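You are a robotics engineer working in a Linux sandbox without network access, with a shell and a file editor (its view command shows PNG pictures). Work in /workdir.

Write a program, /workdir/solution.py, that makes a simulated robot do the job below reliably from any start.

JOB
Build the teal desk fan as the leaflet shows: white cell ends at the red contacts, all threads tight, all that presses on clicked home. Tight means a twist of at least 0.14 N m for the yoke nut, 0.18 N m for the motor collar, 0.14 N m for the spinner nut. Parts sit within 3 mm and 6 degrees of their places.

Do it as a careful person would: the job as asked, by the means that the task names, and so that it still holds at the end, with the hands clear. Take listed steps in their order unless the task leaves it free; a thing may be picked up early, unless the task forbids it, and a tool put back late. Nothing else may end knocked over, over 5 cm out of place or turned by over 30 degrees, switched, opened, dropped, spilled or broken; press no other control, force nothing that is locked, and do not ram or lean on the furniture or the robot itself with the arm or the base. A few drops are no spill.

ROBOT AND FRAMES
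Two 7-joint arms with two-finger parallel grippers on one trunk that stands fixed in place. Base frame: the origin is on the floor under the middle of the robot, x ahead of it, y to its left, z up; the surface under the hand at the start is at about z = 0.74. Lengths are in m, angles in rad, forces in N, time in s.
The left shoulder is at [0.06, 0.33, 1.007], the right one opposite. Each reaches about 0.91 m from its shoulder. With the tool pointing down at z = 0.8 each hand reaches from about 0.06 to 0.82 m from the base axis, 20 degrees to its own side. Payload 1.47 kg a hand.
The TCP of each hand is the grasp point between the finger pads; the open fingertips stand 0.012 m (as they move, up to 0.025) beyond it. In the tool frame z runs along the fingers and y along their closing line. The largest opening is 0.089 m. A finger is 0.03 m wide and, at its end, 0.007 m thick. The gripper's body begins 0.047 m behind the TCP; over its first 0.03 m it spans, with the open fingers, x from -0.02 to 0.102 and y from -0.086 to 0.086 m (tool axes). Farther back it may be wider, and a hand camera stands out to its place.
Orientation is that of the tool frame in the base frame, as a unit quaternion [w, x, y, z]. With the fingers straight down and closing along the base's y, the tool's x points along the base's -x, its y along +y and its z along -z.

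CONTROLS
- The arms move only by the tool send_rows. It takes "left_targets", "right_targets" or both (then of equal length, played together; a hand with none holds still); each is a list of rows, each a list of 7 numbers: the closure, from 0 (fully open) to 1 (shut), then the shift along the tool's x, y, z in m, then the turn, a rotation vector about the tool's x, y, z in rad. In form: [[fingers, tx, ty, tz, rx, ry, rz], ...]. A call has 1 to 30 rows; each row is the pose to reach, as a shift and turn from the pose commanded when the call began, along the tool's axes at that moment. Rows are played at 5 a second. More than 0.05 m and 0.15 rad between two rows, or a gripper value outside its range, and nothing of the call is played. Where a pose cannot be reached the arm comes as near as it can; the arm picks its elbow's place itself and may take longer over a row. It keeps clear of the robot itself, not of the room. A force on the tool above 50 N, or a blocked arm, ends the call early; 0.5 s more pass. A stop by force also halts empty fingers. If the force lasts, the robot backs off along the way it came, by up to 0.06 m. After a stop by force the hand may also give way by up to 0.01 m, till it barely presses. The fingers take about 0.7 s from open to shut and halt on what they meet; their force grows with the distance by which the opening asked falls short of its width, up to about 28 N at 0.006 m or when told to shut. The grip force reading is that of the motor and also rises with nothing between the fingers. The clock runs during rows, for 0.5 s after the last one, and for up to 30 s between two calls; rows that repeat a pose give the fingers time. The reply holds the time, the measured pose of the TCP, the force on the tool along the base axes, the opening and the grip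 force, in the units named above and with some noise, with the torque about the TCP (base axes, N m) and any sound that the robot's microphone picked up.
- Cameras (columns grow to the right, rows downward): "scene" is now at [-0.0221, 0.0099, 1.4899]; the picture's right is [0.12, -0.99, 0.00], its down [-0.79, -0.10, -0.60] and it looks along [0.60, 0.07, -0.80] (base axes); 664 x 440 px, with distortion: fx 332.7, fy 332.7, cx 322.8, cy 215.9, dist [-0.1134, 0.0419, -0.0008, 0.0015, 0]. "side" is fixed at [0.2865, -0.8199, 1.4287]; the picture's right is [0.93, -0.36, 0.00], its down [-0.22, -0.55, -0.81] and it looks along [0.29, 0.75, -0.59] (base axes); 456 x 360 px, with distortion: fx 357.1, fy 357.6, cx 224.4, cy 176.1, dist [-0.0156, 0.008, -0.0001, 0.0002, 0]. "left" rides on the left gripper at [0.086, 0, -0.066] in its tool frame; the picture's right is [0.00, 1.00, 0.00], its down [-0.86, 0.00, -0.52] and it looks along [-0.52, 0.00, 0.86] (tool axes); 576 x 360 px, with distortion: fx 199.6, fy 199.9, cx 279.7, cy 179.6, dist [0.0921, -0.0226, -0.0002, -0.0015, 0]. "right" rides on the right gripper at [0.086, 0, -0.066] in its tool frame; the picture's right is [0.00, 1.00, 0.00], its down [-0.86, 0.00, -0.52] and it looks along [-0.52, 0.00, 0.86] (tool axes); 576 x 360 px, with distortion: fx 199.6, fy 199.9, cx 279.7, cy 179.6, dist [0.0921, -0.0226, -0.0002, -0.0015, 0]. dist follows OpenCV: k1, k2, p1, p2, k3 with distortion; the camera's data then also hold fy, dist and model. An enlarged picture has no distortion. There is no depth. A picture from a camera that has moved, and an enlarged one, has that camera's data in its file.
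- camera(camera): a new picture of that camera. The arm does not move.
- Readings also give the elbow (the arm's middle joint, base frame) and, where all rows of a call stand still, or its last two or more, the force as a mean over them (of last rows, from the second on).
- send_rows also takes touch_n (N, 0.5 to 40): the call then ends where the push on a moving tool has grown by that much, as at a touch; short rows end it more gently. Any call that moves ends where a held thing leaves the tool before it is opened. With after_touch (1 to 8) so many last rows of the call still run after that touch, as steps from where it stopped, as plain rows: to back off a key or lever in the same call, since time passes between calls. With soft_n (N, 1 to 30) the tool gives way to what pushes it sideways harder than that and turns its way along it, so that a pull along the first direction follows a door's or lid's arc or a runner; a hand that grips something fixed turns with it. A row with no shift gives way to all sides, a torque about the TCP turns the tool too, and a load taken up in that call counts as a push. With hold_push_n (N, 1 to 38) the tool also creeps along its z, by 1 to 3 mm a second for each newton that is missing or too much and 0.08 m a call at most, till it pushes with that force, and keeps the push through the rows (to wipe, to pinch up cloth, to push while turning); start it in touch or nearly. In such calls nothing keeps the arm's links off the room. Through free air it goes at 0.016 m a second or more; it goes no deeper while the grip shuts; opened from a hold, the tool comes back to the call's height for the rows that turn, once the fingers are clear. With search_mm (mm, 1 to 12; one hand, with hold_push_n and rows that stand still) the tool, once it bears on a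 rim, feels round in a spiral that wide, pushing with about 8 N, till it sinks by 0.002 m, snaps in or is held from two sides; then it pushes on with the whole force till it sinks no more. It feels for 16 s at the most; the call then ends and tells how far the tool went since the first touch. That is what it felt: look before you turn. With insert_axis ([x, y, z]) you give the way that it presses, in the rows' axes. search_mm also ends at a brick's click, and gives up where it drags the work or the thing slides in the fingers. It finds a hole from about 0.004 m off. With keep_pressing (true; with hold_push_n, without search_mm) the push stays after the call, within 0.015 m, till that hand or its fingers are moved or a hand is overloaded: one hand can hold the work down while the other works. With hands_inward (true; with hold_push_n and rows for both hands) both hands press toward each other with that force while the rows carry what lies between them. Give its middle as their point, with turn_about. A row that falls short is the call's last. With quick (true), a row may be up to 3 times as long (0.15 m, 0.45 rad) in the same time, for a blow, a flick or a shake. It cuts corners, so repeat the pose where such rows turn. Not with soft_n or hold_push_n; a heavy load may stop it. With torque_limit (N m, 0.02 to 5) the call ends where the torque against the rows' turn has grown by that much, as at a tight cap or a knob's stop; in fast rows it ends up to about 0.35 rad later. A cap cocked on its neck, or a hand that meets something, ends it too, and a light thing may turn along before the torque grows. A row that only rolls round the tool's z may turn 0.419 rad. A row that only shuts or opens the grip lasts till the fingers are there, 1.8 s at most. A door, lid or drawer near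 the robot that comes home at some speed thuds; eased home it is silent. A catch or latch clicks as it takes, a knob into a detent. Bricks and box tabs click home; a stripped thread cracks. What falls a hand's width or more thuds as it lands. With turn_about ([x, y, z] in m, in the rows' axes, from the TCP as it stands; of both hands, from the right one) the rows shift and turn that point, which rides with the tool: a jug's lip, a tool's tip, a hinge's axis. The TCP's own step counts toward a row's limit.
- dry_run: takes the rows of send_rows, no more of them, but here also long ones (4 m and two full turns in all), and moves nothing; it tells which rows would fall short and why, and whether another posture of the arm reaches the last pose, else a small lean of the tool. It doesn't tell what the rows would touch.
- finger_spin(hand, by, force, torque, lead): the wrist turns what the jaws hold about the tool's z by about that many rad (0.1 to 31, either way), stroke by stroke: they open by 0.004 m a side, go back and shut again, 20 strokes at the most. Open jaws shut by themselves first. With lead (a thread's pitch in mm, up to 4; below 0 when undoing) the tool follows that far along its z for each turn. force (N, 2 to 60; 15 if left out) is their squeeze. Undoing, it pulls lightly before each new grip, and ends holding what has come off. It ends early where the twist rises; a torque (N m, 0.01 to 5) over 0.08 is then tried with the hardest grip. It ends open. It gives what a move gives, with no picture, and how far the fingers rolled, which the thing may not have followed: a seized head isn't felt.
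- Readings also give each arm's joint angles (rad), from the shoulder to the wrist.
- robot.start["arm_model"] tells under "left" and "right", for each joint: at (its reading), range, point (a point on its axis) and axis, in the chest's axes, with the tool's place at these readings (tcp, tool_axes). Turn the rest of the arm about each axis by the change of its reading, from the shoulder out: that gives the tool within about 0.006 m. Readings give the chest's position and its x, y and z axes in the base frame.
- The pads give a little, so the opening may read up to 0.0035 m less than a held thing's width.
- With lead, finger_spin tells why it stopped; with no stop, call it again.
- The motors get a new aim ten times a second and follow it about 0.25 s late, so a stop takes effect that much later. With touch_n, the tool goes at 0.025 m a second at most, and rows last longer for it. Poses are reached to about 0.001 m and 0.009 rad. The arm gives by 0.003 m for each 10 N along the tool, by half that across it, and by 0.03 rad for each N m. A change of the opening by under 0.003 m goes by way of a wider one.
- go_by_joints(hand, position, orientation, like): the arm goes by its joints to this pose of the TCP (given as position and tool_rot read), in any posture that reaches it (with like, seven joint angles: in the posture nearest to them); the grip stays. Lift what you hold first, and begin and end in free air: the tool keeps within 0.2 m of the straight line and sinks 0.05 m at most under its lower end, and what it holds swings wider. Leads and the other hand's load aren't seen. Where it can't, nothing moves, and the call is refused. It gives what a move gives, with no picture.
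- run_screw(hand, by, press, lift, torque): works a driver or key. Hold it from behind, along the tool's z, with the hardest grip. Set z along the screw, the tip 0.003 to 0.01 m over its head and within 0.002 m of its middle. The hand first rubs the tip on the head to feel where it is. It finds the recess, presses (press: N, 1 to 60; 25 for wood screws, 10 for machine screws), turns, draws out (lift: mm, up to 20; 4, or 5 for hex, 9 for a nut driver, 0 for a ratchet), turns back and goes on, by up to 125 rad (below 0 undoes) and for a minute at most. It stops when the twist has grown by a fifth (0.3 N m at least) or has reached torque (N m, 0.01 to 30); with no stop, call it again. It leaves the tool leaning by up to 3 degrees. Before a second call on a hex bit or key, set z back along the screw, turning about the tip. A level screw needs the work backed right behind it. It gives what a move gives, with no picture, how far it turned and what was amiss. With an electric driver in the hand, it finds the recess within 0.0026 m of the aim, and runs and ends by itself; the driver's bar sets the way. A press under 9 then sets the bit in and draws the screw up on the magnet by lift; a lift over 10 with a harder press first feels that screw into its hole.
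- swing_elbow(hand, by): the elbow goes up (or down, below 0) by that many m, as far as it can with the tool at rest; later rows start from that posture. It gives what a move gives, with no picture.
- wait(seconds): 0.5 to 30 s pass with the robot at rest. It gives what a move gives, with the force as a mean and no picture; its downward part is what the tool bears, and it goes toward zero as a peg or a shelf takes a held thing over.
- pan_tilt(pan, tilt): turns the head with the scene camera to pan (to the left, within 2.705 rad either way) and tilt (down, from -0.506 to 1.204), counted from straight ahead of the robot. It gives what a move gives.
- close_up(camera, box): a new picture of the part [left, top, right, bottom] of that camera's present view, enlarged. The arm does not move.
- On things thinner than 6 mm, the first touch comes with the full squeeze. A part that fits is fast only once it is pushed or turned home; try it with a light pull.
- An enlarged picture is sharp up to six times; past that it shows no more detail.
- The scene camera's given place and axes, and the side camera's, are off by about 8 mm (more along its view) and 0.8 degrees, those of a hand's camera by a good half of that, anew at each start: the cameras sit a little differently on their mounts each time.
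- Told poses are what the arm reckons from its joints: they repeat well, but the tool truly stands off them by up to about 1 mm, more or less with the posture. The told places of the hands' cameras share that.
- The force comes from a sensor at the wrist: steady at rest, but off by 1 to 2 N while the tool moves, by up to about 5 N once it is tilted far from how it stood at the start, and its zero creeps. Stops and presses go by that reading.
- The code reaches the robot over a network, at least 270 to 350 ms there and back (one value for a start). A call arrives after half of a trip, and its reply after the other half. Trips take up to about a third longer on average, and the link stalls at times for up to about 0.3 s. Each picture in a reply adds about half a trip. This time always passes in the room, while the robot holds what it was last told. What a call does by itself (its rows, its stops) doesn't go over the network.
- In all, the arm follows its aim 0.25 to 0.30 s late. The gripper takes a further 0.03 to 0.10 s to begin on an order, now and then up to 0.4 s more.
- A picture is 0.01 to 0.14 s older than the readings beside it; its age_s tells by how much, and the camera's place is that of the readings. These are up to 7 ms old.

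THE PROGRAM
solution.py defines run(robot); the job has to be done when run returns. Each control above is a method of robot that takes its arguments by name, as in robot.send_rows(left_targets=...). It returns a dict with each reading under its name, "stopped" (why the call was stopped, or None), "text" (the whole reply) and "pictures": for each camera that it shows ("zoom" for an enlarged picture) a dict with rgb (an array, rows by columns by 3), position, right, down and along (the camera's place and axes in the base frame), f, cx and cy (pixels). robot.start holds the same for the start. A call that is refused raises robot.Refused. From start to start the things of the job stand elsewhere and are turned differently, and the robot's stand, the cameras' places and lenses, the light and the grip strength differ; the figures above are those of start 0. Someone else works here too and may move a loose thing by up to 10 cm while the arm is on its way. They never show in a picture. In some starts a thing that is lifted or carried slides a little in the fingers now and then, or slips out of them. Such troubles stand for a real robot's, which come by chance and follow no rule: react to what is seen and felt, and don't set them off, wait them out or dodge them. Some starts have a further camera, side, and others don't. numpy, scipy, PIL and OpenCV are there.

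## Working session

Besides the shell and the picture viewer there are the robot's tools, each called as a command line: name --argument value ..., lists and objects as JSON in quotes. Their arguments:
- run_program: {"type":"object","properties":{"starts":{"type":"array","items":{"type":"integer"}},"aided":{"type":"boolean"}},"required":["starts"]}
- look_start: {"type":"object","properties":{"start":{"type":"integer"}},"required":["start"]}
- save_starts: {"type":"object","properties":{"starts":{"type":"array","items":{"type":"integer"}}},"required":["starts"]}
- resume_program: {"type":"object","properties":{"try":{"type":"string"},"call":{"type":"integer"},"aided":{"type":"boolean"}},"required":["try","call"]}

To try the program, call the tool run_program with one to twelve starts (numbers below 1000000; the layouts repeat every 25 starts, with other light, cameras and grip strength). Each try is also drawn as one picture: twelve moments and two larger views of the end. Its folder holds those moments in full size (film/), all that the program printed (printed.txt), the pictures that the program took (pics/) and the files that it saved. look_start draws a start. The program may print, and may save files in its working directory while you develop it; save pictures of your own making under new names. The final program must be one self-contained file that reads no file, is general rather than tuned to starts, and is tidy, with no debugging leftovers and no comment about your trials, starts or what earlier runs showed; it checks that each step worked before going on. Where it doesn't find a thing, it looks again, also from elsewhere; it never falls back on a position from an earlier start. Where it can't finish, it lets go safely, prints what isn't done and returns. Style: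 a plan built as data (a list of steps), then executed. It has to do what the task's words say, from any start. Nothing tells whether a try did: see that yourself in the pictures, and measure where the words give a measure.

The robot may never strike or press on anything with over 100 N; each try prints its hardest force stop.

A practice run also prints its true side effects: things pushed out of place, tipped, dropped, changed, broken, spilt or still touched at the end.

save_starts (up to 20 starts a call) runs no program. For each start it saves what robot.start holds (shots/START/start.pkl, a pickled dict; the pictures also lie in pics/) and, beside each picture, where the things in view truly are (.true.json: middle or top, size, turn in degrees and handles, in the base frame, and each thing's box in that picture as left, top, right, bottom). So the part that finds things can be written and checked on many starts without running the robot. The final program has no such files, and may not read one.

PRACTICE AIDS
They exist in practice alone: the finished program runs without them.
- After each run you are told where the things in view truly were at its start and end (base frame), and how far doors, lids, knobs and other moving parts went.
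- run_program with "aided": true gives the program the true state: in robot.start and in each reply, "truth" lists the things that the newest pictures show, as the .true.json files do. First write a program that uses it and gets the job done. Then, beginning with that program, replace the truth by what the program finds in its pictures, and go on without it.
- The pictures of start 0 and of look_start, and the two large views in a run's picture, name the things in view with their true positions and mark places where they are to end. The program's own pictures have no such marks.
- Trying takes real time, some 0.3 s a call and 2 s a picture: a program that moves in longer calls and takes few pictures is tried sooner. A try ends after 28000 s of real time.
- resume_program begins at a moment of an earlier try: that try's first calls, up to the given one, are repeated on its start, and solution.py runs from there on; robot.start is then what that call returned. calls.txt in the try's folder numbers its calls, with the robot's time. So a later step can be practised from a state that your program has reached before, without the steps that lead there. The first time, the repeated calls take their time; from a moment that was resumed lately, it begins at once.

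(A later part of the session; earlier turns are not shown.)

```bash
cd /workdir; cat src/builder.py
```

```text
# --------------------------------------------------------------------------
# Building the fan
# --------------------------------------------------------------------------

SEATED = 3 * MM
SQUARE = math.radians(1.0)
MISSES = [flat_mm(1.3 * x, 1.3 * y) for x, y in ((0, 0), (-1, 0), (1, 0), (-2, 0), (0, 1), (0, -1), (2, 0))]


@dataclass(frozen=True)
class Thread:
    """A nut first bears start above its place and is down after about so many turns; the hand turns by stroke."""
    start: float = 0.0
    turns: float = 0.0
    stroke: float = 0.0
    torque: float = 0.0


@dataclass(frozen=True, eq=False)
class Step:
    """What is done with which part, the part that it goes on, and its place there.

    It first meets its host entry above that place. From view (back, up) the hand's camera sees both.
    It is pressed with up to force; to let go, each finger opens by spare. The camera keeps to the given sides.
    """
    title: str
    action: str
    shape: Shape = None
    host: str = None
    place: np.ndarray = None
    entry: float = 0.0
    view: tuple = (0.0, 0.03)
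    force: float = 4.0
    click: bool = False
    spare: float = 4 * MM
    thread: Thread = Thread()
    sides: tuple = None


class Builder(Handler):
    def __init__(self, robot):
        super().__init__(robot)
        self.done, self.balked, self.flaws = set(), [], []

    def carry_out(self, step):
        """Tries a step, afresh after any trouble; tells whether it is done."""
        for _ in range(20):
            try:
                if self.done:
                    self.recover(step)
                getattr(self, step.action)(step)
            except Exception as trouble:
                print(f"{step.title}: {trouble}")
                trace("TROUBLE", trouble, "" if isinstance(trouble, Trouble) else traceback.format_exc()[-900:])
            if step in self.done:
                return True
        return False

    def recover(self, step):
        """Frees the hands, finds what is lost, and takes what has fallen onto other things off them."""
        for arm in self.arms:
            if arm.held:
                self.set_down(arm, self.resting_place(arm))
            self.open_up(arm)
        self.park_both()
        cones, ready = self.eyes.changes(), any(arm.calibrated for arm in self.arms)
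        for part in self.world.parts.values():
            needed = part.shape is step.shape
            if part.pose is None and part.searches < ready + 3 * needed:
                part.cones += cones * (part.searches == 0 and part.last_seen is not None)
                self.find(part)
                part.searches += 1
            if part.pose is None and needed:
                raise Trouble(f"the {part.name} is nowhere to be seen")
        for part in self.world.loose():
            if part.fallen:
                self.fetch(part)

    def clear_hands(self):
        """Puts down what a hand holds, and takes the hands away."""
        for arm in self.arms:
            for _ in range(3):
                try:
                    if arm.held:
                        self.set_down(arm, self.resting_place(arm))
                    self.park(arm)
                    break
                except Exception as trouble:
                    print(f"clearing the {arm.side} hand: {trouble}")

    # Getting ready

    def survey(self, step):
        self.world.bench = flat(0.62, 0, TABLE_Z)
        for arm in self.arms:
            self.check(arm, arm.swing(arm.rest))
        self.eyes.find_bench()
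        self.eyes.survey()
        self.done.add(step)

    def touching(self, arm, gap):
        """A tool pose at which the fingertips meet a free spot of the bench, at middling reach."""
        places = self.world.places(0.02)
        reach = np.linalg.norm(places[:, :2] - arm.shoulder[:2], axis=1)
        cost = np.abs(reach - 0.5) + 0.3 * np.abs(places[:, 1] - 0.15 * arm.sign)
        for place in places[np.argsort(cost + 5 * np.maximum(0, 0.06 - self.world.free_floor(places)))]:
            T = tool_down(*place[:2], TABLE_Z + fingertip(gap) + 0.3 * MM, math.atan2(*(place - arm.shoulder)[1::-1]))
            clear = all(distance > (0.015 if thing else 0) for thing, distance in self.world.room(arm, T, gap).items())
            if clear and self.world.least_room(arm, raised(T, 0.07), OPEN) > 0.015:
                return T
        raise Trouble("there is no free spot on the bench")

    def gauge_hands(self, step):
        """Learns how high each hand truly stands, from a light touch of its fingertips on the bench."""
        for arm in self.arms:
            T = self.touching(arm, 0.02)
            self.travel(arm, raised(T, 0.07))
            arm.tare()
            if not arm.follow(0.02, raised(T, 6 * MM), touch_n=3)["stopped"]:
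                arm.follow(raised(T, -4 * MM), touch_n=3, step=1.5 * MM)
                self.press(arm, raised(T, -2 * MM), 2)
            height, touched = (arm.pose - T)[2, 3], arm.push > 1.5
            trace("touch", arm.side, T[:2, 3], height * 1000, arm.push)
            self.check(arm, arm.follow(raised(T, 0.07), OPEN))
            if not touched or height > 4 * MM:
                self.world.taken.append(T[:3, 3])
                raise Trouble(f"the {arm.side} hand has not felt the bench")
            arm.correct_height(-height)
        self.done.add(step)

    def in_the_way(self, base, T):
        box = np.array([[BASE.corners.min(0), BASE.corners.max(0)]])
        return [part for part, gap in self.world.gaps(T, box, [base]).items() if gap + part.doubt < 0.022]

    def choose_site(self, base):
        """A place for the base that both arms reach, away from the bench's edge and with little on it."""
        def cost(T):
            edge = apply(inv(self.world.bench), T[:3, 3])[0] - BENCH.corners[:, 0].min()
            things = sum(100 if part.shape is RACK else 1 for part in self.in_the_way(base, T))
            things += sum(100 * (norm(place - T[:3, 3]) < 0.06) for place in self.world.taken)
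            return things + 25 * max(0, 0.19 - edge) + 60 * norm((T[:3, 3] - (0.41, 0, TABLE_Z)) * (1, 1.3, 1)) ** 2

        return min((flat(*place, -math.pi / 2) for place in grid((0.41, 0, TABLE_Z), 0.12, 0.015)), key=cost)

    def set_up(self, step):
        """Stands the base where both hands can work on it."""
        base = self.world.parts["base"]
        first, second = sorted(self.arms, key=lambda arm: norm(arm.shoulder - base.middle))
        if not first.calibrated:
            self.calibrate(first, base)
        if norm(base.pose[:3, 3] - self.site) > 0.02 or abs(yaw_of(base.pose) + math.pi / 2) > 0.1:
            T = self.choose_site(base)
            self.site = T[:3, 3]
            trace("site", self.site, [part.name for part in self.in_the_way(base, T)])
            if not second.calibrated and second.sign * base.middle[1] > -0.1:
                self.calibrate(second, base)
            for part in self.in_the_way(base, T):
                self.fetch(part)
            self.set_down(self.bring(step, T), T)
        for arm in self.arms:
            if not arm.calibrated:
                self.calibrate(arm, base)
        base.fitted = True
        self.done.add(step)

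    # Bringing a part

    def placings(self, arm, step, hold, width, T):
        """Costs and poses like T at which a hand can put a part so held, cheapest first."""
        found, alike = [], [part for part in self.world.loose() if part.shape is step.shape]
        for like in likenesses(step.shape, T):
            tool = like @ inv(hold)
            if step.sides and min(abs(wrap(yaw_of(inv(T) @ tool) - math.radians(side))) for side in step.sides) > 0.14:
                continue
            joints = arm.solve(tool)
            if joints is not None:
                room = self.world.room(arm, tool, min(OPEN, width + 4 * MM), alike)
                if min(distance + (thing.doubt if thing else FAR) for thing, distance in room.items()) > -0.5 * MM:
                    found.append((0.1 * joints[6] ** 2 + 0.3 * abs(yaw_of(tool)), like))
        return sorted(found, key=lambda item: item[0])

    def fitting_grasps(self, parts, step, T):
        """Grasps with an upright hand after which the part can be put at T."""
        costs = {}
        upright = [part for part in parts if not toppled(part.pose)]
        for grasp in self.reachable(upright, functools.partial(named_grasps, grips=FITTING_GRIPS[step.shape])):
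            arm, key = grasp.arm, (grasp.arm, grasp.hold.tobytes())
            if key not in costs:
                costs[key] = [cost for cost, _ in self.placings(arm, step, grasp.hold, grasp.width, T)]
            if costs[key]:
                parked = norm(arm.pose[:3, 3] - arm.rest[:3, 3]) < 0.02
                grasp.cost += costs[key][0] + 0.5 * parked + 3 * self.balked.count((step, arm))
                yield grasp

    def bring(self, step, T):
        """Picks up the step's part so that it can be put at T, after fetching it or standing it up if need be."""
        for _ in range(7):
            parts = [part for part in self.world.loose() if part.shape is step.shape]
            arm = self.pick(lambda: self.fitting_grasps(parts, step, T))
            if arm:
                return arm
            part = min(parts, key=lambda part: toppled(part.pose) + min(norm(part.middle - arm.shoulder) for arm in self.arms))
            if not (toppled(part.pose) and self.stand_up(part)):
                self.fetch(part)
        raise Trouble(f"the {step.title} cannot be taken up")

    # Putting a part in

    def sight_up(self, arm, step):
        """Looks at the part in the hand and at its place; gives the part's pose at that place."""
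        part, host = arm.held, self.world.parts[step.host]
        placings = self.placings(arm, step, arm.hold, arm.width, host.pose @ step.place)
        if not placings:
            raise Trouble(f"the {part.name} is not held so that it can be put in")
        like = placings[0][1]
        place = inv(host.pose) @ like
        self.travel(arm, like @ inv(arm.hold) @ pose((-step.view[0], 0, -step.entry - step.view[1])))
        self.feel(arm)
        picture = arm.photo(bounds(host.shape, host.pose, 10 * MM))
        picture.screen(part.shape, arm.pose @ arm.hold)
        sight = self.eyes.locate(host, picture)
        if sight.agreement < AGREED - 0.1:
            self.set_down(arm, self.resting_place(arm))
            self.park(arm)
            self.eyes.find_fan()
            raise Trouble(f"the {host.name} is not where it was")
        self.world.move_fan(host, sight.pose)
        return host.pose @ place

    def offers(self, step):
        """Lowers the step's part onto its place; each further time it is lifted and aimed a little differently."""
        arm, tried = self.bring(step, self.world.parts[step.host].pose @ step.place), []
        turn = flat(yaw=sum(other is step for other, _ in self.balked) * math.pi / 4)
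        for _ in MISSES:
            T = self.sight_up(arm, step) @ flat(yaw=step.thread.stroke / 2)
            goal = max((T @ inv(arm.hold) @ turn @ miss @ inv(turn) for miss in MISSES),
                       key=lambda aim: min([0.9 * MM] + [norm((aim - other)[:3, 3]) for other in tried]))
            tried.append(goal)
            above = raised(goal, step.entry + 0.6 * step.view[1])
            self.check(arm, arm.follow(above, raised(goal, step.entry + 4 * MM)))
            arm.tare()
            heights = [step.thread.start + k * MM for k in (5.7, 4.2, 3.2, 2.2)]
            reply = arm.follow(*(raised(goal, h) for h in heights if h < step.entry + 4 * MM), touch_n=3, step=2 * MM)
            trace("lower", (arm.pose - goal)[:3, 3] * 1000, arm.force, arm.sounds, reply["stopped"])
            self.check_hold(arm, reply)
            yield arm, T, goal
            trace("NOT HOME", (arm.pose - goal)[2, 3] * 1000, arm.sounds)
            self.check(arm, arm.follow(raised(arm.aim, (above - arm.aim)[2, 3])))
        self.balked.append((step, arm))
        arm.held.unsure = True
        raise Trouble(f"the {arm.held.name} does not go home")

    def press(self, arm, goal, force, click=False):
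        """Presses down little by little, up to a force or a click; gives the height above the goal."""
        for _ in range(60):
            height = (arm.pose - goal)[2, 3]
            if arm.push > force or height < -SEATED or click and arm.clicked and height < SEATED:
                break
            self.check(arm, arm.follow(raised(arm.aim, -0.7 * MM - 0.1 * MM * max(0, arm.push))))
            trace("press", (arm.aim - goal)[2, 3] * 1000, (arm.pose - goal)[:3, 3] * 1000, arm.force, arm.sounds)
        trace("height", height * 1000)
        return height

    def holds_fast(self, arm):
        """Tries with a light pull whether the part has caught."""
        here = arm.eased
        arm.follow(*[raised(here, 2.5 * MM)] * 3)
        fast = arm.push < -2.2
        trace("pull", arm.push, (arm.pose - here)[2, 3] * 1000, arm.sounds)
        arm.follow(here)
        return fast

    def press_on_top(self, arm, step, grip):
        """Presses with the fingertips on a part that was let go at the tool pose grip, until it clicks."""
        above = arm.aim
        for force in step.force * np.array([0.7, 1.0, 1.5]):
            if not arm.clicked:
                arm.tare()
                arm.follow(max(0, arm.width - 12 * MM), grip, touch_n=3, step=2 * MM)
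                self.press(arm, grip, force)
                self.check(arm, arm.follow(above))
        self.open_up(arm)

    def finish(self, arm, step, T):
        """Lets go of the part at T, and makes sure that it has stayed there and has not sprung out of its catch."""
        part, grip = arm.held, arm.eased
        arm.follow(grip)
        part.fitted = True
        self.done.add(step)
        self.let_go(arm, T, step.spare)
        if arm.sounds[-1:] == ["pop"]:
            if step.click:
                self.press_on_top(arm, step, grip)
            if not arm.clicked:
                self.flaws.append(f"a catch that came loose at the {step.title}")
        sight = self.eyes.locate(part, arm.photo(bounds(part.shape, T, 15 * MM)))
        trace("after", part.name, twist(inv(self.world.parts[step.host].pose) @ sight.pose) * 1000, arm.sounds)
        if sight.agreement > AGREED and norm((sight.pose - T)[:3, 3]) < 5 * MM:
            part.pose = sight.pose
        elif sight.agreement < AGREED - 0.25:
            self.done.remove(step)
            part.lose()
            raise Trouble(f"the {part.name} has not stayed in its place")

    def put_in(self, step):
        """Lays a part into its place, and presses it until it clicks if it is one that does."""
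        for arm, T, goal in self.offers(step):
            height = self.press(arm, goal, step.force, step.click)
            if height < SEATED and (arm.clicked or self.holds_fast(arm) if step.click else height > -SEATED):
                return self.finish(arm, step, T)

    # Threads

    def stroke(self, arm, T, angle):
        """Turns the nut in the hand about the axis of T; tells how far it went before the twist rose."""
        start = arm.aim
        on_axis = norm((T - start)[:2, 3]) < 0.1 * MM and tilt_of(start @ DOWN) < 1e-4
        turns = [angle] if on_axis else np.linspace(0, angle, int(angle / 0.13) + 2)[1:]
        reply = arm.follow(*(turned_about(T, -turn, start) for turn in turns), torque_limit=0.09)
        trace("stroke", angle, (arm.pose @ arm.hold - T)[:3, 3] * 1000, arm.force, arm.twist, arm.gap * 1000, arm.sounds, reply["stopped"])
        self.check_hold(arm, reply)
        return yaw_of(inv(start) @ arm.pose) if reply["stopped"] else angle

    def grip_anew(self, arm, grip):
        """Opens the fingers, turns the hand back to the pose grip, and bears lightly on the nut again."""
        back = grip @ flat(yaw=yaw_of(inv(grip) @ arm.aim))
        self.check_hold(arm, arm.follow(arm.eased, arm.width + 8 * MM, back, grip, 0.0, raised(grip, -1.2 * MM)))

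    def tighten(self, arm, stroke, torque):
        """Turns on slowly until the twist reaches the torque; tells whether it does so within the stroke."""
        for _ in range(int(stroke / 0.84)):
            if arm.twist > torque - 0.02:
                return True
            on = raised(arm.aim, -1.5 * MM * (arm.push < 5)) @ flat(yaw=0.84)
            reply = arm.follow(on, roll=0.035, torque_limit=torque - arm.twist)
            trace("tighten", torque, yaw_of(inv(on) @ arm.pose) + 0.84, arm.push, arm.twist, arm.gap * 1000, arm.sounds, reply["stopped"])
            if "torque" in str(reply["stopped"]):
                return True
            self.check(arm, reply)
        return False

    def run_down(self, arm, thread, T):
        """Turns a nut stroke by stroke, and gently where it is due to be down; tells whether it is tight.

        It aims well over the torque asked for, and less far over it if the fingers slip on the nut.
        """
        grip = tool_down(*T[:2, 3], arm.pose[2, 3], heading_of(arm.aim))
        left, margin = thread.turns * 2 * math.pi - 0.5, 0.065
        while left > -(thread.turns + 1) * math.pi:
            height, angle = arm.pose[2, 3], min(left, thread.stroke) if left > 0 else thread.stroke
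            turned = self.stroke(arm, T, angle)
            left -= max(turned, 0.1)
            grip = raised(grip, arm.pose[2, 3] - height)
            self.grip_anew(arm, grip)
            if turned < angle or -0.11 < left <= 0:
                if self.tighten(arm, thread.stroke, thread.torque + margin):
                    return True
                left, margin = left - thread.stroke, max(0.035, margin - 0.015)
                self.grip_anew(arm, grip)
        return False

    def screw_on(self, step):
        """Sets a nut on its thread, runs it down and tightens it."""
        for arm, T, goal in self.offers(step):
            if self.press(arm, goal, 3) < step.thread.start + SEATED:
                if self.run_down(arm, step.thread, T):
                    return self.finish(arm, step, T)
                if self.holds_fast(arm):
                    self.flaws.append(f"tightening the {step.title}")
                    return self.finish(arm, step, T)

    def yoke_askew(self, clips):
        """How far the yoke is turned on the shell, as the scene camera shows it by its clips."""
        shell, axis = self.world.parts["shell"], self.world.parts["yoke"].pose
        self.park_both()
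        picture = self.eyes.scene.photo(np.vstack([bounds(part.shape, part.pose, 0.02) for part in self.world.fan()]))
        starts = (turned_about(axis, turn, shell.pose) for turn in np.arange(-0.75, 0.2, 0.15))
        seen = max((self.eyes.locate(shell, picture, T) for T in starts), key=lambda sight: sight.agreement)
        if seen.agreement < AGREED - 0.1:
            return 0.0
        self.world.move_fan(shell, turned_about(axis, yaw_of(inv(shell.pose) @ seen.pose), shell.pose))
        first, second = (self.eyes.locate(clip, picture, seen.pose @ inv(shell.pose) @ clip.pose) for clip in clips)
        x, y = (inv(seen.pose) @ (first.pose - second.pose))[:2, 3]
        return wrap(math.atan2(y, x), math.pi) if min(first.agreement, second.agreement) > AGREED - 0.1 else 0.0

    def square_up(self, step):
        """Tightening turns the yoke in its play. The fingers, shutting round a clip, bring it back."""
        yoke, clips = self.world.parts["yoke"].pose, [part for part in self.world.fan() if part.shape is CLIP]
        for _ in range(3):
            askew = self.yoke_askew(clips)
            trace("askew", math.degrees(askew))
            if abs(askew) < SQUARE:
                break
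            grasps = self.reachable(clips, functools.partial(named_grasps, grips=FITTING_GRIPS[CLIP]))
            outer = [grasp for grasp in grasps if norm((grasp.tool - yoke)[:2, 3]) > norm((grasp.part.pose - yoke)[:2, 3])]
            grasp = min(outer, key=lambda grasp: grasp.cost)
            arm, clip, gap = grasp.arm, grasp.part, grasp.width + 18 * MM
            self.travel(arm, grasp.lookout)
            sight = self.eyes.locate(clip, arm.photo(bounds(CLIP, clip.pose, 0.02)))
            if sight.agreement < AGREED:
                raise Trouble(f"the {clip.name} is not where it was")
            square = turned_about(yoke, -askew, sight.pose)
            tool, clip.pose = square @ inv(clip.pose) @ grasp.tool, square
            self.check(arm, arm.follow(gap, backed(tool, grasp.depth + 8 * MM)))
            if not arm.follow(tool, touch_n=5)["stopped"]:
                arm.follow(grasp.width - 3 * MM, tool, tool)
                trace("squared", arm.gap * 1000, arm.force, arm.sounds)
            self.check(arm, arm.follow(gap, backed(tool, grasp.depth + 0.025)))
        self.done.add(step)


# --------------------------------------------------------------------------
# The plan, in the leaflet's order
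# --------------------------------------------------------------------------

PLAN = [
    Step("survey of the bench", "survey"),
    Step("height of the hands", "gauge_hands"),
    Step("base", "set_up", BASE),
    *(Step("weight", "put_in", WEIGHT, "base", flat_mm(51.8 * k, 14, 4), 8 * MM, spare=1.7 * MM) for k in BOTH),
    *(Step("cell", "put_in", CELL, "base", flat_mm(0, y, 7.6), 14 * MM, force=22, click=True, spare=1.7 * MM)
      for y in CELL_ROWS),
    Step("dial board", "put_in", BOARD, "base", flat_mm(0, -42, 8), 6 * MM, force=14, click=True),
    Step("shell", "put_in", SHELL, "base", flat_mm(0, 0, 7), 37 * MM, (0.09, 0.03), force=14, click=True),
    *(Step("knob", "put_in", KNOB, "shell", flat_mm(22 * k, -42, 28), 13 * MM, force=6, click=True) for k in BOTH),
    Step("yoke", "put_in", YOKE, "shell", flat_mm(0, 14, 27.3), 24 * MM),
    Step("yoke nut", "screw_on", NUT, "shell", flat_mm(0, 14, 32.9), 18 * MM, sides=(90, 270),
         thread=Thread(start=8 * MM, turns=6, stroke=1.7, torque=0.14)),
    Step("drum", "put_in", DRUM, "yoke", flat_mm(0, 0, 65.8), 47 * MM, (0.05, 0.02)),
    *(Step("clip", "put_in", CLIP, "yoke", flat_mm(76 * k, 0, 105.5), 9 * MM, force=10, click=True) for k in BOTH),
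    Step("motor", "put_in", MOTOR, "drum", flat_mm(0, 0, 3.5), 18 * MM, (0.0, 0.04)),
    Step("motor collar", "screw_on", COLLAR, "motor", flat_mm(0, 0, 9.8), 46 * MM, (0.02, 0.02),
         thread=Thread(start=6.5 * MM, turns=3, stroke=2.8, torque=0.18)),
    Step("impeller", "put_in", IMPELLER, "motor", flat_mm(0, 0, 27.5), 29 * MM, (0.06, 0.03)),
    Step("spinner nut", "screw_on", SPINNER, "motor", flat_mm(0, 0, 46.5), 10 * MM,
         thread=Thread(start=5.5 * MM, turns=6, stroke=2.8, torque=0.14)),
    Step("yoke square on the shell", "square_up"),
    Step("grille", "put_in", GRILLE, "drum", flat_mm(0, 0, 47.5), 18 * MM, (0.07, 0.03), force=14, click=True),
    Step("cap", "put_in", CAP, "grille", flat_mm(0, 0, 26.2), 7 * MM, force=10, click=True),
]


def run(robot):
    builder = Builder(robot)
    for step in PLAN:
        if not builder.carry_out(step):
            break
    builder.clear_hands()
    missing = builder.flaws + [step.title for step in PLAN if step not in builder.done]
    print("Not done: " + ", ".join(missing) + "." if missing else "All steps are done.")
```

```bash
cd /workdir; cat src/arm.py; cat dev/offers.py
```

```text
# --------------------------------------------------------------------------
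# The arms: kinematics, the hand's bulk, moves and cameras
# --------------------------------------------------------------------------

OPEN = 0.0889
DOWN = np.diag([1.0, -1.0, -1.0, 1.0])
UPPER_ARM, FOREARM, WRIST = (0.0525, 0.293), (-0.0775, 0.3425), (-0.076, 0.2469)
STRETCH = 0.6465
ROLL_LIMIT = 2.9


class Trouble(Exception):
    """Something did not go as planned; the step is looked at afresh."""


def fingertip(gap):
    """How far the fingertips stand beyond the TCP."""
    return math.sqrt(0.055 ** 2 - (0.035465 - (OPEN - min(gap, OPEN)) / 2) ** 2) - 0.030039


def tool_down(x, y, z, yaw=0.0, lean=0.0):
    """A tool pose with the camera on the side of yaw, and the fingers leaning that way."""
    return flat(x, y, z, yaw) @ pose(rotvec=(0, -lean, 0)) @ DOWN


def heading_of(T):
    """The side on which a tool's camera is."""
    return math.atan2(T[0, 1], -T[1, 1])


def lean_of(T):
    return math.atan2(T[2, 0], -T[2, 2])


def backed(T, distance):
    return T @ pose((0, 0, -distance))


@functools.lru_cache(maxsize=None)
def hand_boxes(gap):
    """Lowest and highest corners of boxes that hold the half of the hand on the tool's +y side."""
    pad, tip = gap / 2 / MM, fingertip(gap) / MM
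    fingers = [(-15.5, pad, tip - deep, 15.5, pad + thick, tip - shallow)
               for shallow, deep, thick in ((0, 6, 8), (6, 14, 11), (14, 26, 16), (26, 40, 23), (40, 75, 36))]
    body = [(-20, 0, -80, 20, pad + 41, -47), (-40, 0, -160, 40, 60, -77), (-62, 0, -125, 0, 24, -74),
            (60, 0, -95, 106, 26, -47), (0, 0, -160, 112, 28, -80), (-48, 0, -260, 48, 48, -150)]
    return np.array(fingers + body).reshape(-1, 2, 3) * MM


def hand_corners(T, gap):
    corners = np.array([box[pick, [0, 1, 2]] for box in hand_boxes(round(gap, 3))
                        for pick in itertools.product((0, 1), repeat=3)])
    return apply(T, np.vstack([corners, corners * [1, -1, 1]]))


def box_distance(boxes, points):
    """For each point its distance from the nearest box; below 0 inside."""
    x, y, z = (np.maximum(boxes[:, 0, k, None] - points[:, k], points[:, k] - boxes[:, 1, k, None]) for k in range(3))
    outside = np.sqrt(sum(np.maximum(beyond, 0) ** 2 for beyond in (x, y, z)))
    return (outside + np.minimum(np.maximum(np.maximum(x, y), z), 0)).min(0)


@functools.lru_cache(maxsize=None)
def fingers_shape(gap):
    """The fingers as the hand's camera sees them."""
    return Shape(360, *(Solid(oblong(32, (high[1] - low[1]) / MM, 0, k * (high[1] + low[1]) / 2 / MM),
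                              low[2] / MM, high[2] / MM) for low, high in hand_boxes(gap)[:5] for k in BOTH))


class Camera:
    """One of the robot's cameras, with what has been learnt about how it sits."""

    def __init__(self, robot, name):
        self.robot, self.name = robot, name
        self.lens = robot.start["pictures"][name]
        self.cast = colour_cast(self.lens["rgb"])
        self.place = Picture(self.lens).told
        self.correction = np.eye(4)
        self.size = np.array(self.lens["rgb"].shape[1::-1])

    def box(self, points):
        """The part of the present view that holds the points."""
        local = apply(inv(self.place @ self.correction), points)
        xy = np.clip(local[:, :2] / np.maximum(local[:, 2:], 0.01), -1.5, 1.5)
        square = np.sum(xy ** 2, 1, keepdims=True)
        k1, k2 = self.lens.get("dist", (0, 0))[:2]
        pixels = self.lens["f"] * xy * (1 + k1 * square + k2 * square ** 2) + [self.lens["cx"], self.lens["cy"]]
        half = np.clip(np.ptp(np.clip(pixels, 0, self.size), axis=0) / 2, self.size / 12, self.size / 2)
        middle = np.clip((np.clip(pixels, 0, self.size).min(0) + np.clip(pixels, 0, self.size).max(0)) / 2,
                         half, self.size - half)
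        return [int(x) for x in (*(middle - half), *(middle + half))]

    def enlarge(self, points=None):
        box = [0, 0, *map(int, self.size)] if points is None else self.box(points)
        return self.robot.close_up(camera=self.name, box=box)["pictures"]["zoom"]

    def photo(self, points=None):
        picture = Picture(self.enlarge(points), self.correction, self.cast)
        self.place = picture.told
        return picture


class Arm:
    """An arm that is kept with its elbow up, and what its hand holds. Its tool stands rise higher than it is told."""

    def __init__(self, robot, side):
        self.robot, self.side = robot, side
        self.sign = 1 if side == "left" else -1
        self.shoulder = np.array([0.06, 0.33 * self.sign, 1.007])
        self.rest = tool_down(0.27, 0.33 * self.sign, 1.22)
        self.camera = Camera(robot, side)
        self.mount, self.rise, self.sounds = np.eye(4), 0.0, []
        place = self.camera.place
        self.note(robot.start)
        self.mount = inv(self.pose) @ place
        self.aim, self.closure = self.pose, 0.0
        self.calibrated = False
        self.held, self.hold, self.width = None, None, 0.0
        self.free_force, self.free_torque = self.force, self.torque

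    def tare(self):
        """Notes what the wrist reads in free air, and starts to listen afresh."""
        self.free_force, self.free_torque, self.sounds = self.force, self.torque, []

    @property
    def push(self):
        """How hard the tool presses down."""
        return self.force[2] - self.free_force[2]

    @property
    def twist(self):
        """How hard the tool twists clockwise, seen from above."""
        return self.torque[2] - self.free_torque[2]

    @property
    def clicked(self):
        return self.sounds[-1:] == ["snap"]

    @property
    def eased(self):
        """The aim that takes the push off the tool."""
        return raised(self.aim, (self.pose - self.aim)[2, 3])

    def solve(self, T):
        """The joint angles for a tool pose, or None if it is out of comfortable reach."""
        upper, fore = math.hypot(*UPPER_ARM), math.hypot(*FOREARM)
        z, tcp = T[:3, 2], T[:3, 3] - self.shoulder
        front = np.cross(z, np.cross(UP, tcp))
        forward = front = front / norm(front)
        for _ in range(12):
            wrist = tcp - WRIST[1] * z + WRIST[0] * forward
            span = min(norm(wrist), STRETCH)
            if not 0.16 < norm(wrist) < STRETCH + 0.03 or norm(wrist[:2]) < 0.07:
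                return None
            azimuth, lean = math.atan2(wrist[1], wrist[0]), math.atan2(norm(wrist[:2]), wrist[2])
            q2 = lean - math.acos((upper ** 2 + span ** 2 - fore ** 2) / (2 * upper * span)) - math.atan2(*UPPER_ARM)
            q24 = lean + math.acos((fore ** 2 + span ** 2 - upper ** 2) / (2 * fore * span)) - math.atan2(*FOREARM)
            along = np.array([math.cos(azimuth) * math.sin(q24), math.sin(azimuth) * math.sin(q24), math.cos(q24)])
            before, forward = forward, along - (along @ z) * z + 1e-3 * math.copysign(1, along @ front) * front
            forward = forward / math.copysign(norm(forward), forward @ front)
            if norm(forward - before) < 2e-3:
                break
        else:
            return None
        hinge, across = np.cross(forward, z), np.array([-math.sin(azimuth), math.cos(azimuth), 0])
        q5 = math.atan2(np.cross(across, hinge) @ along, across @ hinge)
        q6 = math.atan2(along @ forward, along @ z)
        q7 = math.atan2(-T[:3, 1] @ forward, T[:3, 0] @ forward)
        if span == STRETCH or abs(q7) > ROLL_LIMIT or q24 - q2 > 3.1 or q6 < -1.5 or abs(q2) > 1.9:
            return None
        return np.array([azimuth, q2, 0, q24 - q2, q5, q6, q7]) * [-self.sign, 1, 1, 1, -self.sign, 1, -self.sign]

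    def links(self, joints):
        """The tool pose for joint angles, and the places of the elbow and the wrist."""
        rolls = [flat(yaw=-self.sign * angle) for angle in joints[::2]]
        bends = [pose(rotvec=(0, angle, 0)) for angle in joints[1::2]]
        upper, fore, hand = (pose((ahead, 0, up)) for ahead, up in (UPPER_ARM, FOREARM, WRIST))
        elbow = pose(self.shoulder) @ rolls[0] @ bends[0] @ rolls[1] @ upper
        wrist = elbow @ bends[1] @ fore
        return wrist @ rolls[2] @ bends[2] @ hand @ rolls[3] @ flat(yaw=math.pi), elbow[:3, 3], wrist[:3, 3]

    def note(self, reply):
        w, *xyz = reply[self.side + "_tool_rot"]
        told = pose(reply[self.side + "_position"], Rotation.from_quat([*xyz, w]).as_rotvec())
        self.pose, self.camera.place = raised(told, self.rise), told @ self.mount
        self.gap = reply[self.side + "_finger_gap"]
        self.force = np.array(reply[self.side + "_wrist_force"])
        self.torque = np.array(reply[self.side + "_wrist_torque"])
        self.joints = np.array(reply[self.side + "_joint angles"])
        for line in reply.get("text", "").splitlines():
            if line.startswith("heard"):
                self.sounds += re.findall("snap|pop|crack", line)
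        return reply

    def correct_height(self, error):
        """Notes that the tool stands by error higher than was thought."""
        self.rise += error
        self.pose, self.aim = raised(self.pose, error), raised(self.aim, error)

    def follow(self, *legs, step=0.045, roll=0.4, **options):
        """Moves in straight lines. A leg is a tool pose, or an opening of the fingers."""
        rows, last = [], np.zeros(6)
        for leg in legs:
            if np.isscalar(leg):
                self.closure = float(np.clip(1 - leg / OPEN, 0, 1))
                rows.append([self.closure, *last])
                continue
            goal = twist(inv(self.aim) @ leg)
            turn = roll if norm((goal - last)[:5]) < 1e-6 else min(roll, 0.14)
            count = math.ceil(max(norm((goal - last)[:3]) / step, norm((goal - last)[3:]) / turn, 1) - 1e-6)
            rows += [[self.closure, *(last + (goal - last) * (k + 1) / count)] for k in range(count)]
            last = goal
        rows = np.array(rows, float)
        reply = self.note(self.robot.send_rows(**{self.side + "_targets": rows.tolist()}, **options))
        reached = twist(inv(self.aim) @ self.pose)
        if reply["stopped"]:
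            way = np.linspace(np.vstack([np.zeros(6), rows[:-1, 1:]]), rows[:, 1:], 50).reshape(-1, 6)
            last = way[np.argmin(np.linalg.norm((way - reached) * (1, 1, 1, 0.05, 0.05, 0.05), axis=1))]
        self.aim = self.aim @ nudge(last)
        return reply

    def swing(self, T, joints=None, halvings=4):
        """Goes to a tool pose by the joints. A way that the robot declines is halved, and at last gone in rows."""
        x, y, z, w = Rotation.from_matrix(T[:3, :3]).as_quat()
        joints = self.solve(T) if joints is None else joints
        try:
            reply = self.note(self.robot.go_by_joints(
                hand=self.side, position=raised(T, -self.rise)[:3, 3].tolist(),
                orientation=[float(v) for v in (w, x, y, z)], like=joints.tolist()))
        except self.robot.Refused as refusal:
            trace("REFUSED", self.joints, joints, refusal)
            if not halvings or np.abs(joints - self.joints).max() < 0.3:
                return self.follow(T)
            halfway = (self.joints + joints) / 2
            reply = self.swing(self.links(halfway)[0], halfway, halvings - 1)
            return reply if reply["stopped"] else self.swing(T, joints, halvings - 1)
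        trace("SWUNG", joints, self.joints)
        self.aim = self.pose if reply["stopped"] else T
        return reply

    def photo(self, points=None):
        picture = self.camera.photo(points)
        self.pose = raised(picture.told @ inv(self.mount), self.rise)
        picture.screen(fingers_shape(round(self.gap + 2 * MM, 3)), self.pose)
        return picture
import sys, re, glob, os
from collections import defaultdict
stat = defaultdict(list)
for pat in sys.argv[1:]:
  for d in sorted(glob.glob('/workdir/runs/%s_start*' % pat)):
    if not os.path.exists(d + '/log.txt'): continue
    step, n = None, 0
    for line in list(open(d + '/log.txt')) + ['=== STEP 99 end']:
        m = re.search(r'=== STEP (\d+) (.*)', line)
        if m:
            if step and n: stat[step].append((n, os.path.basename(d).replace('_start', ':')))
            step, n = m.group(2).strip(), 0
        elif '] lower ' in line: n += 1
for s, v in stat.items():
    print(s, len(v), 'first', sum(n == 1 for n, _ in v), [f'{d}={n}' for n, d in v if n > 1])
```

```bash
cd /workdir; cat src/geom.py; cat dev/build.py
```

```text
"""Builds the teal desk fan of the leaflet with a two-armed robot."""
import copy
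import functools
import itertools
import math
import re
from dataclasses import dataclass, replace

import cv2
import numpy as np
from numpy.linalg import inv
from scipy.ndimage import maximum_filter1d
from scipy.optimize import least_squares
from scipy.spatial import cKDTree
from scipy.spatial.transform import Rotation
from scipy.stats import qmc

MM = 0.001
TABLE_Z = 0.74
UP = np.array([0.0, 0.0, 1.0])


# --------------------------------------------------------------------------
# Poses (4 x 4 matrices)
# --------------------------------------------------------------------------

def pose(position=(0, 0, 0), rotvec=(0, 0, 0)):
    T = np.eye(4)
    T[:3, :3] = cv2.Rodrigues(np.array(rotvec, float))[0]
    T[:3, 3] = position
    return T


def flat(x=0.0, y=0.0, z=0.0, yaw=0.0):
    c, s = math.cos(yaw), math.sin(yaw)
    return np.array([[c, -s, 0, x], [s, c, 0, y], [0, 0, 1, z], [0, 0, 0, 1.0]])


def flat_mm(x=0.0, y=0.0, z=0.0, degrees=0.0):
    return flat(x * MM, y * MM, z * MM, math.radians(degrees))


def apply(T, points):
    return np.asarray(points) @ T[:3, :3].T + T[:3, 3]


def rotvec(T):
    return Rotation.from_matrix(T[:3, :3]).as_rotvec()


def twist(T):
    return np.r_[T[:3, 3], rotvec(T)]


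def nudge(six):
    return pose(six[:3], six[3:])


def yaw_of(T):
    return math.atan2(T[1, 0], T[0, 0])


def tilt_of(T):
    return math.acos(min(1.0, max(-1.0, T[2, 2])))


def toppled(T):
    return tilt_of(T) > 0.6


def wrap(angle, period=2 * math.pi):
    return (angle + period / 2) % period - period / 2


def norm(v):
    return float(np.linalg.norm(v))


def shifted(T, shift):
    out = T.copy()
    out[:3, 3] += shift
    return out


def raised(T, height):
    return shifted(T, UP * height)


def turned_about(axis, angle, T):
    """The pose T, turned about the upright line through the origin of the pose axis."""
    return flat(*axis[:2, 3], 0, angle) @ flat(*-axis[:2, 3]) @ T


def ramp(x, zero, one):
    return np.clip((x - zero) / (one - zero), 0, 1)


def grid(centre, radius, step):
    """Places on a level square grid within a circle."""
    count = int(radius / step)
    xy = np.mgrid[-count:count + 1, -count:count + 1].reshape(2, -1).T * step
    xy = xy[np.linalg.norm(xy, axis=1) <= radius + 1e-9]
    return np.c_[xy, np.zeros(len(xy))] + centre
import sys,re,ast
# build.py [resume=path] [until=N] [extra=file] | final
FILES=('geom','shape','parts','picture','detect','arm','world','eyes','grips','handler','builder')
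src=''.join(open(f'/workdir/src/{f}.py').read() for f in FILES)
if sys.argv[1:]==['final']:
    lines=src.split('\n'); drop=set()
    for node in ast.walk(ast.parse(src)):
        if isinstance(node,ast.Expr) and isinstance(node.value,ast.Call) and getattr(node.value.func,'id','')=='trace':
            drop|=set(range(node.lineno-1,node.end_lineno))
    src='\n'.join(l for i,l in enumerate(lines) if i not in drop)
    src=re.sub(r'\n{4,}','\n\n\n',src)
    assert 'trace' not in src and 'CONFIG' not in src
else:
    cfg={k:(int(v) if v.isdigit() else v) for k,v in (a.split('=') for a in sys.argv[1:])}
    if 'resume' in cfg: cfg['resume']='/workdir/runs/'+cfg['resume']
    src+=open('/workdir/dev/hooks.py').read().replace('__CONFIG__',repr(cfg))
    if 'extra' in cfg: src+=open('/workdir/dev/'+cfg['extra']).read()
compile(src,'solution.py','exec')
open('/workdir/solution.py','w').write(src)
```

```bash
cd /workdir; python dev/offers.py 034 036; for s in 124 131 119; do echo == $s; awk '/=== STEP 11/,/=== STEP 12/' runs/036_start$s/log.txt | grep -E "lower|press|height|NOT HOME|TROUBLE" | cut -c1-150 | head -24; done
```

```text
weight 48 first 48 []
cell 48 first 48 []
dial board 24 first 24 []
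shell 24 first 24 []
knob 48 first 48 []
yoke 24 first 19 ['034:113=2', '034:119=8', '036:119=7', '036:124=15', '036:131=9']
yoke nut 24 first 21 ['034:115=3', '034:120=2', '036:126=2']
drum 24 first 24 []
clip 47 first 46 ['034:113=2']
motor 23 first 21 ['036:113=2', '036:129=3']
motor collar 23 first 23 []
impeller 23 first 23 []
spinner nut 23 first 23 []
grille 23 first 23 []
cap 22 first 22 []
== 124
[339 576s] lower [ 0.7  -0.58  5.06] [-0.1  0.   0.1] [] stopped in row 14 (right hand): the force on the tool changed by as much as was asked; the co
[340 577s] press 4.31 [ 0.8  -0.18  5.36] [-0.4 -1.9  1. ] [] 
[341 578s] press 3.47 [ 0.8  -0.28  5.16] [-0.5 -1.5  2.3] [] 
[342 580s] press 2.50 [ 1.   -0.68  4.76] [-0.9 -1.9  4.5] [] 
[342 580s] height 4.76 
[342 580s] NOT HOME 4.76 [] 
[348 589s] lower [ 0.58 -0.11  6.88] [-0.2  0.3  0.6] [] stopped in row 13 (right hand): the force on the tool changed by as much as was asked; the co
[349 590s] press 6.11 [ 0.68 -0.01  6.88] [-0.2  0.1  0.8] [] 
[350 592s] press 5.32 [ 0.88 -0.01  6.18] [0.4 0.2 1.4] [] 
[351 593s] press 4.47 [ 0.48 -0.31  5.88] [ 0.5 -0.2  2.8] [] 
[352 594s] press 3.48 [ 0.88 -0.31  5.68] [-0.2 -1.3  4.6] [] 
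[352 594s] height 5.68 
[352 594s] NOT HOME 5.68 [] 
[358 603s] lower [ 0.47 -0.28  6.05] [-0.2 -0.4  0.1] [] stopped in row 14 (right hand): the force on the tool changed by as much as was asked; the co
[359 604s] press 5.28 [ 0.67 -0.08  6.15] [-0.2 -0.3 -0.1] [] 
[360 605s] press 4.54 [ 0.77 -0.38  5.85] [-0.3 -1.2  2.3] [] 
[361 607s] press 3.56 [ 0.77 -0.68  5.55] [-0.5 -1.8  4. ] [] 
[361 607s] height 5.55 
[361 607s] NOT HOME 5.55 [] 
[367 616s] lower [ 0.59 -0.55  6.  ] [ 0.  -0.3  0.2] [] stopped in row 14 (right hand): the force on the tool changed by as much as was asked; the co
[368 617s] press 5.25 [ 0.69 -0.45  6.1 ] [-0.3 -0.3  0.2] [] 
[369 618s] press 4.50 [ 0.89 -0.65  5.9 ] [-0.9 -1.1  2.3] [] 
[370 620s] press 3.54 [ 0.49 -0.65  5.7 ] [-0.1 -3.   5. ] [] 
[370 620s] height 5.70 
== 131
[285 474s] lower [ 0.13 -0.33  4.42] [0.  0.3 0.5] [] stopped in row 15 (right hand): the force on the tool changed by as much as was asked; the comma
[286 475s] press 3.63 [ 0.23 -0.23  4.32] [-0.4 -0.4  2.6] [] 
[287 476s] press 2.64 [ 0.43 -0.13  4.32] [-0.9 -0.8  5.1] [] 
[287 476s] height 4.32 
[287 476s] NOT HOME 4.32 [] 
[293 485s] lower [ 0.55 -0.29  6.97] [ 0.4 -0.1  0.4] [] stopped in row 14 (right hand): the force on the tool changed by as much as was asked; the co
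[294 486s] press 6.16 [ 0.55 -0.19  6.97] [ 0.4 -0.2  0.3] [] 
[295 487s] press 5.38 [ 0.05 -0.29  6.87] [ 1.3 -1.2  2.3] [] 
[296 488s] press 4.40 [-0.05 -0.49  4.37] [ 1.5  0.1 -0.9] [] 
[297 489s] press 3.70 [ 0.25 -0.39  4.37] [ 0.5 -0.1 -0.3] [] 
[298 490s] press 2.98 [ 0.35 -0.29  4.17] [-0.2 -0.4  2.7] [] 
[299 492s] press 1.96 [ 0.45 -0.29  4.07] [-0.5 -0.5  5.2] [] 
[299 492s] height 4.07 
[299 492s] NOT HOME 4.07 [] 
[305 500s] lower [ 0.72 -0.01  7.39] [0.3 0.  0.5] [] stopped in row 13 (right hand): the force on the tool changed by as much as was asked; the comma
[306 502s] press 6.64 [ 0.72 -0.01  7.39] [0.3 0.  0.4] [] 
[307 503s] press 5.88 [ 0.62 -0.21  7.19] [ 0.5 -1.   2.6] [] 
[308 504s] press 4.90 [ 0.92 -0.41  6.89] [-0.3 -2.1  5.1] [] 
[308 504s] height 6.89 
[308 504s] NOT HOME 6.89 [] 
[314 513s] lower [-0.06 -0.05  6.26] [-0.6 -0.1 -0.6] [] stopped in row 13 (right hand): the force on the tool changed by as much as was asked; the co
[315 514s] press 5.57 [-0.06 -0.05  6.26] [-0.5 -0.2 -0.2] [] 
[316 515s] press 4.85 [ 0.04 -0.15  5.16] [-0.1  0.1 -0.3] [] 
[317 516s] press 4.14 [ 0.04 -0.15  5.16] [-0.1  0.1 -0.5] [] 
== 119
[280 463s] lower [0.08 0.24 3.32] [-0.4 -0.6  1.7] [] None 
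[281 464s] press 1.25 [0.08 0.24 3.22] [-0.3 -0.4  2.4] [] 
[282 465s] press 0.23 [0.28 0.34 3.22] [-0.8 -1.   4.6] [] 
[282 465s] height 3.22 
[282 465s] NOT HOME 3.22 [] 
[288 474s] lower [0.71 0.05 5.96] [ 0.7  0.  -0.6] [] stopped in row 14 (right hand): the force on the tool changed by as much as was asked; the comma
[289 475s] press 5.25 [0.71 0.25 6.06] [ 1.1  0.4 -0.3] [] 
[290 476s] press 4.50 [0.11 0.05 4.86] [ 2.   0.2 -0.1] [] 
[291 477s] press 3.73 [0.41 0.05 4.76] [ 1.1  0.1 -0.3] [] 
[292 478s] press 2.98 [0.41 0.25 3.46] [ 1.   0.2 -0.5] [] 
[293 479s] press 2.25 [0.61 0.25 3.36] [ 0.  -0.4  2. ] [] 
[294 480s] press 1.27 [0.41 0.35 3.36] [ 1.1 -0.9  4.2] [] 
[294 480s] height 3.36 
[294 480s] NOT HOME 3.36 [] 
[300 489s] lower [0.77 0.07 7.59] [ 0.6 -0.1 -0.1] [] stopped in row 13 (right hand): the force on the tool changed by as much as was asked; the comma
[301 490s] press 6.84 [0.47 0.07 7.49] [ 0.9 -0.5  1.3] [] 
[302 491s] press 5.94 [ 0.47 -0.03  7.39] [ 0.8 -0.8  1.8] [] 
[303 492s] press 4.99 [ 0.37 -0.03  7.19] [ 0.9 -1.5  4.3] [] 
[303 492s] height 7.19 
[303 492s] NOT HOME 7.19 [] 
[309 501s] lower [ 0.63 -0.15  7.16] [ 0.8 -0.1  0.3] [] stopped in row 14 (right hand): the force on the tool changed by as much as was asked; the co
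[310 502s] press 6.38 [ 0.33 -0.15  6.96] [ 1.8 -0.8  1.7] [] 
[311 503s] press 5.44 [ 0.33 -0.25  6.86] [ 1.1 -0.9  2.6] [] 
[312 504s] press 4.41 [ 0.63 -0.35  6.66] [ 0.6 -2.   4.4] [] 
```

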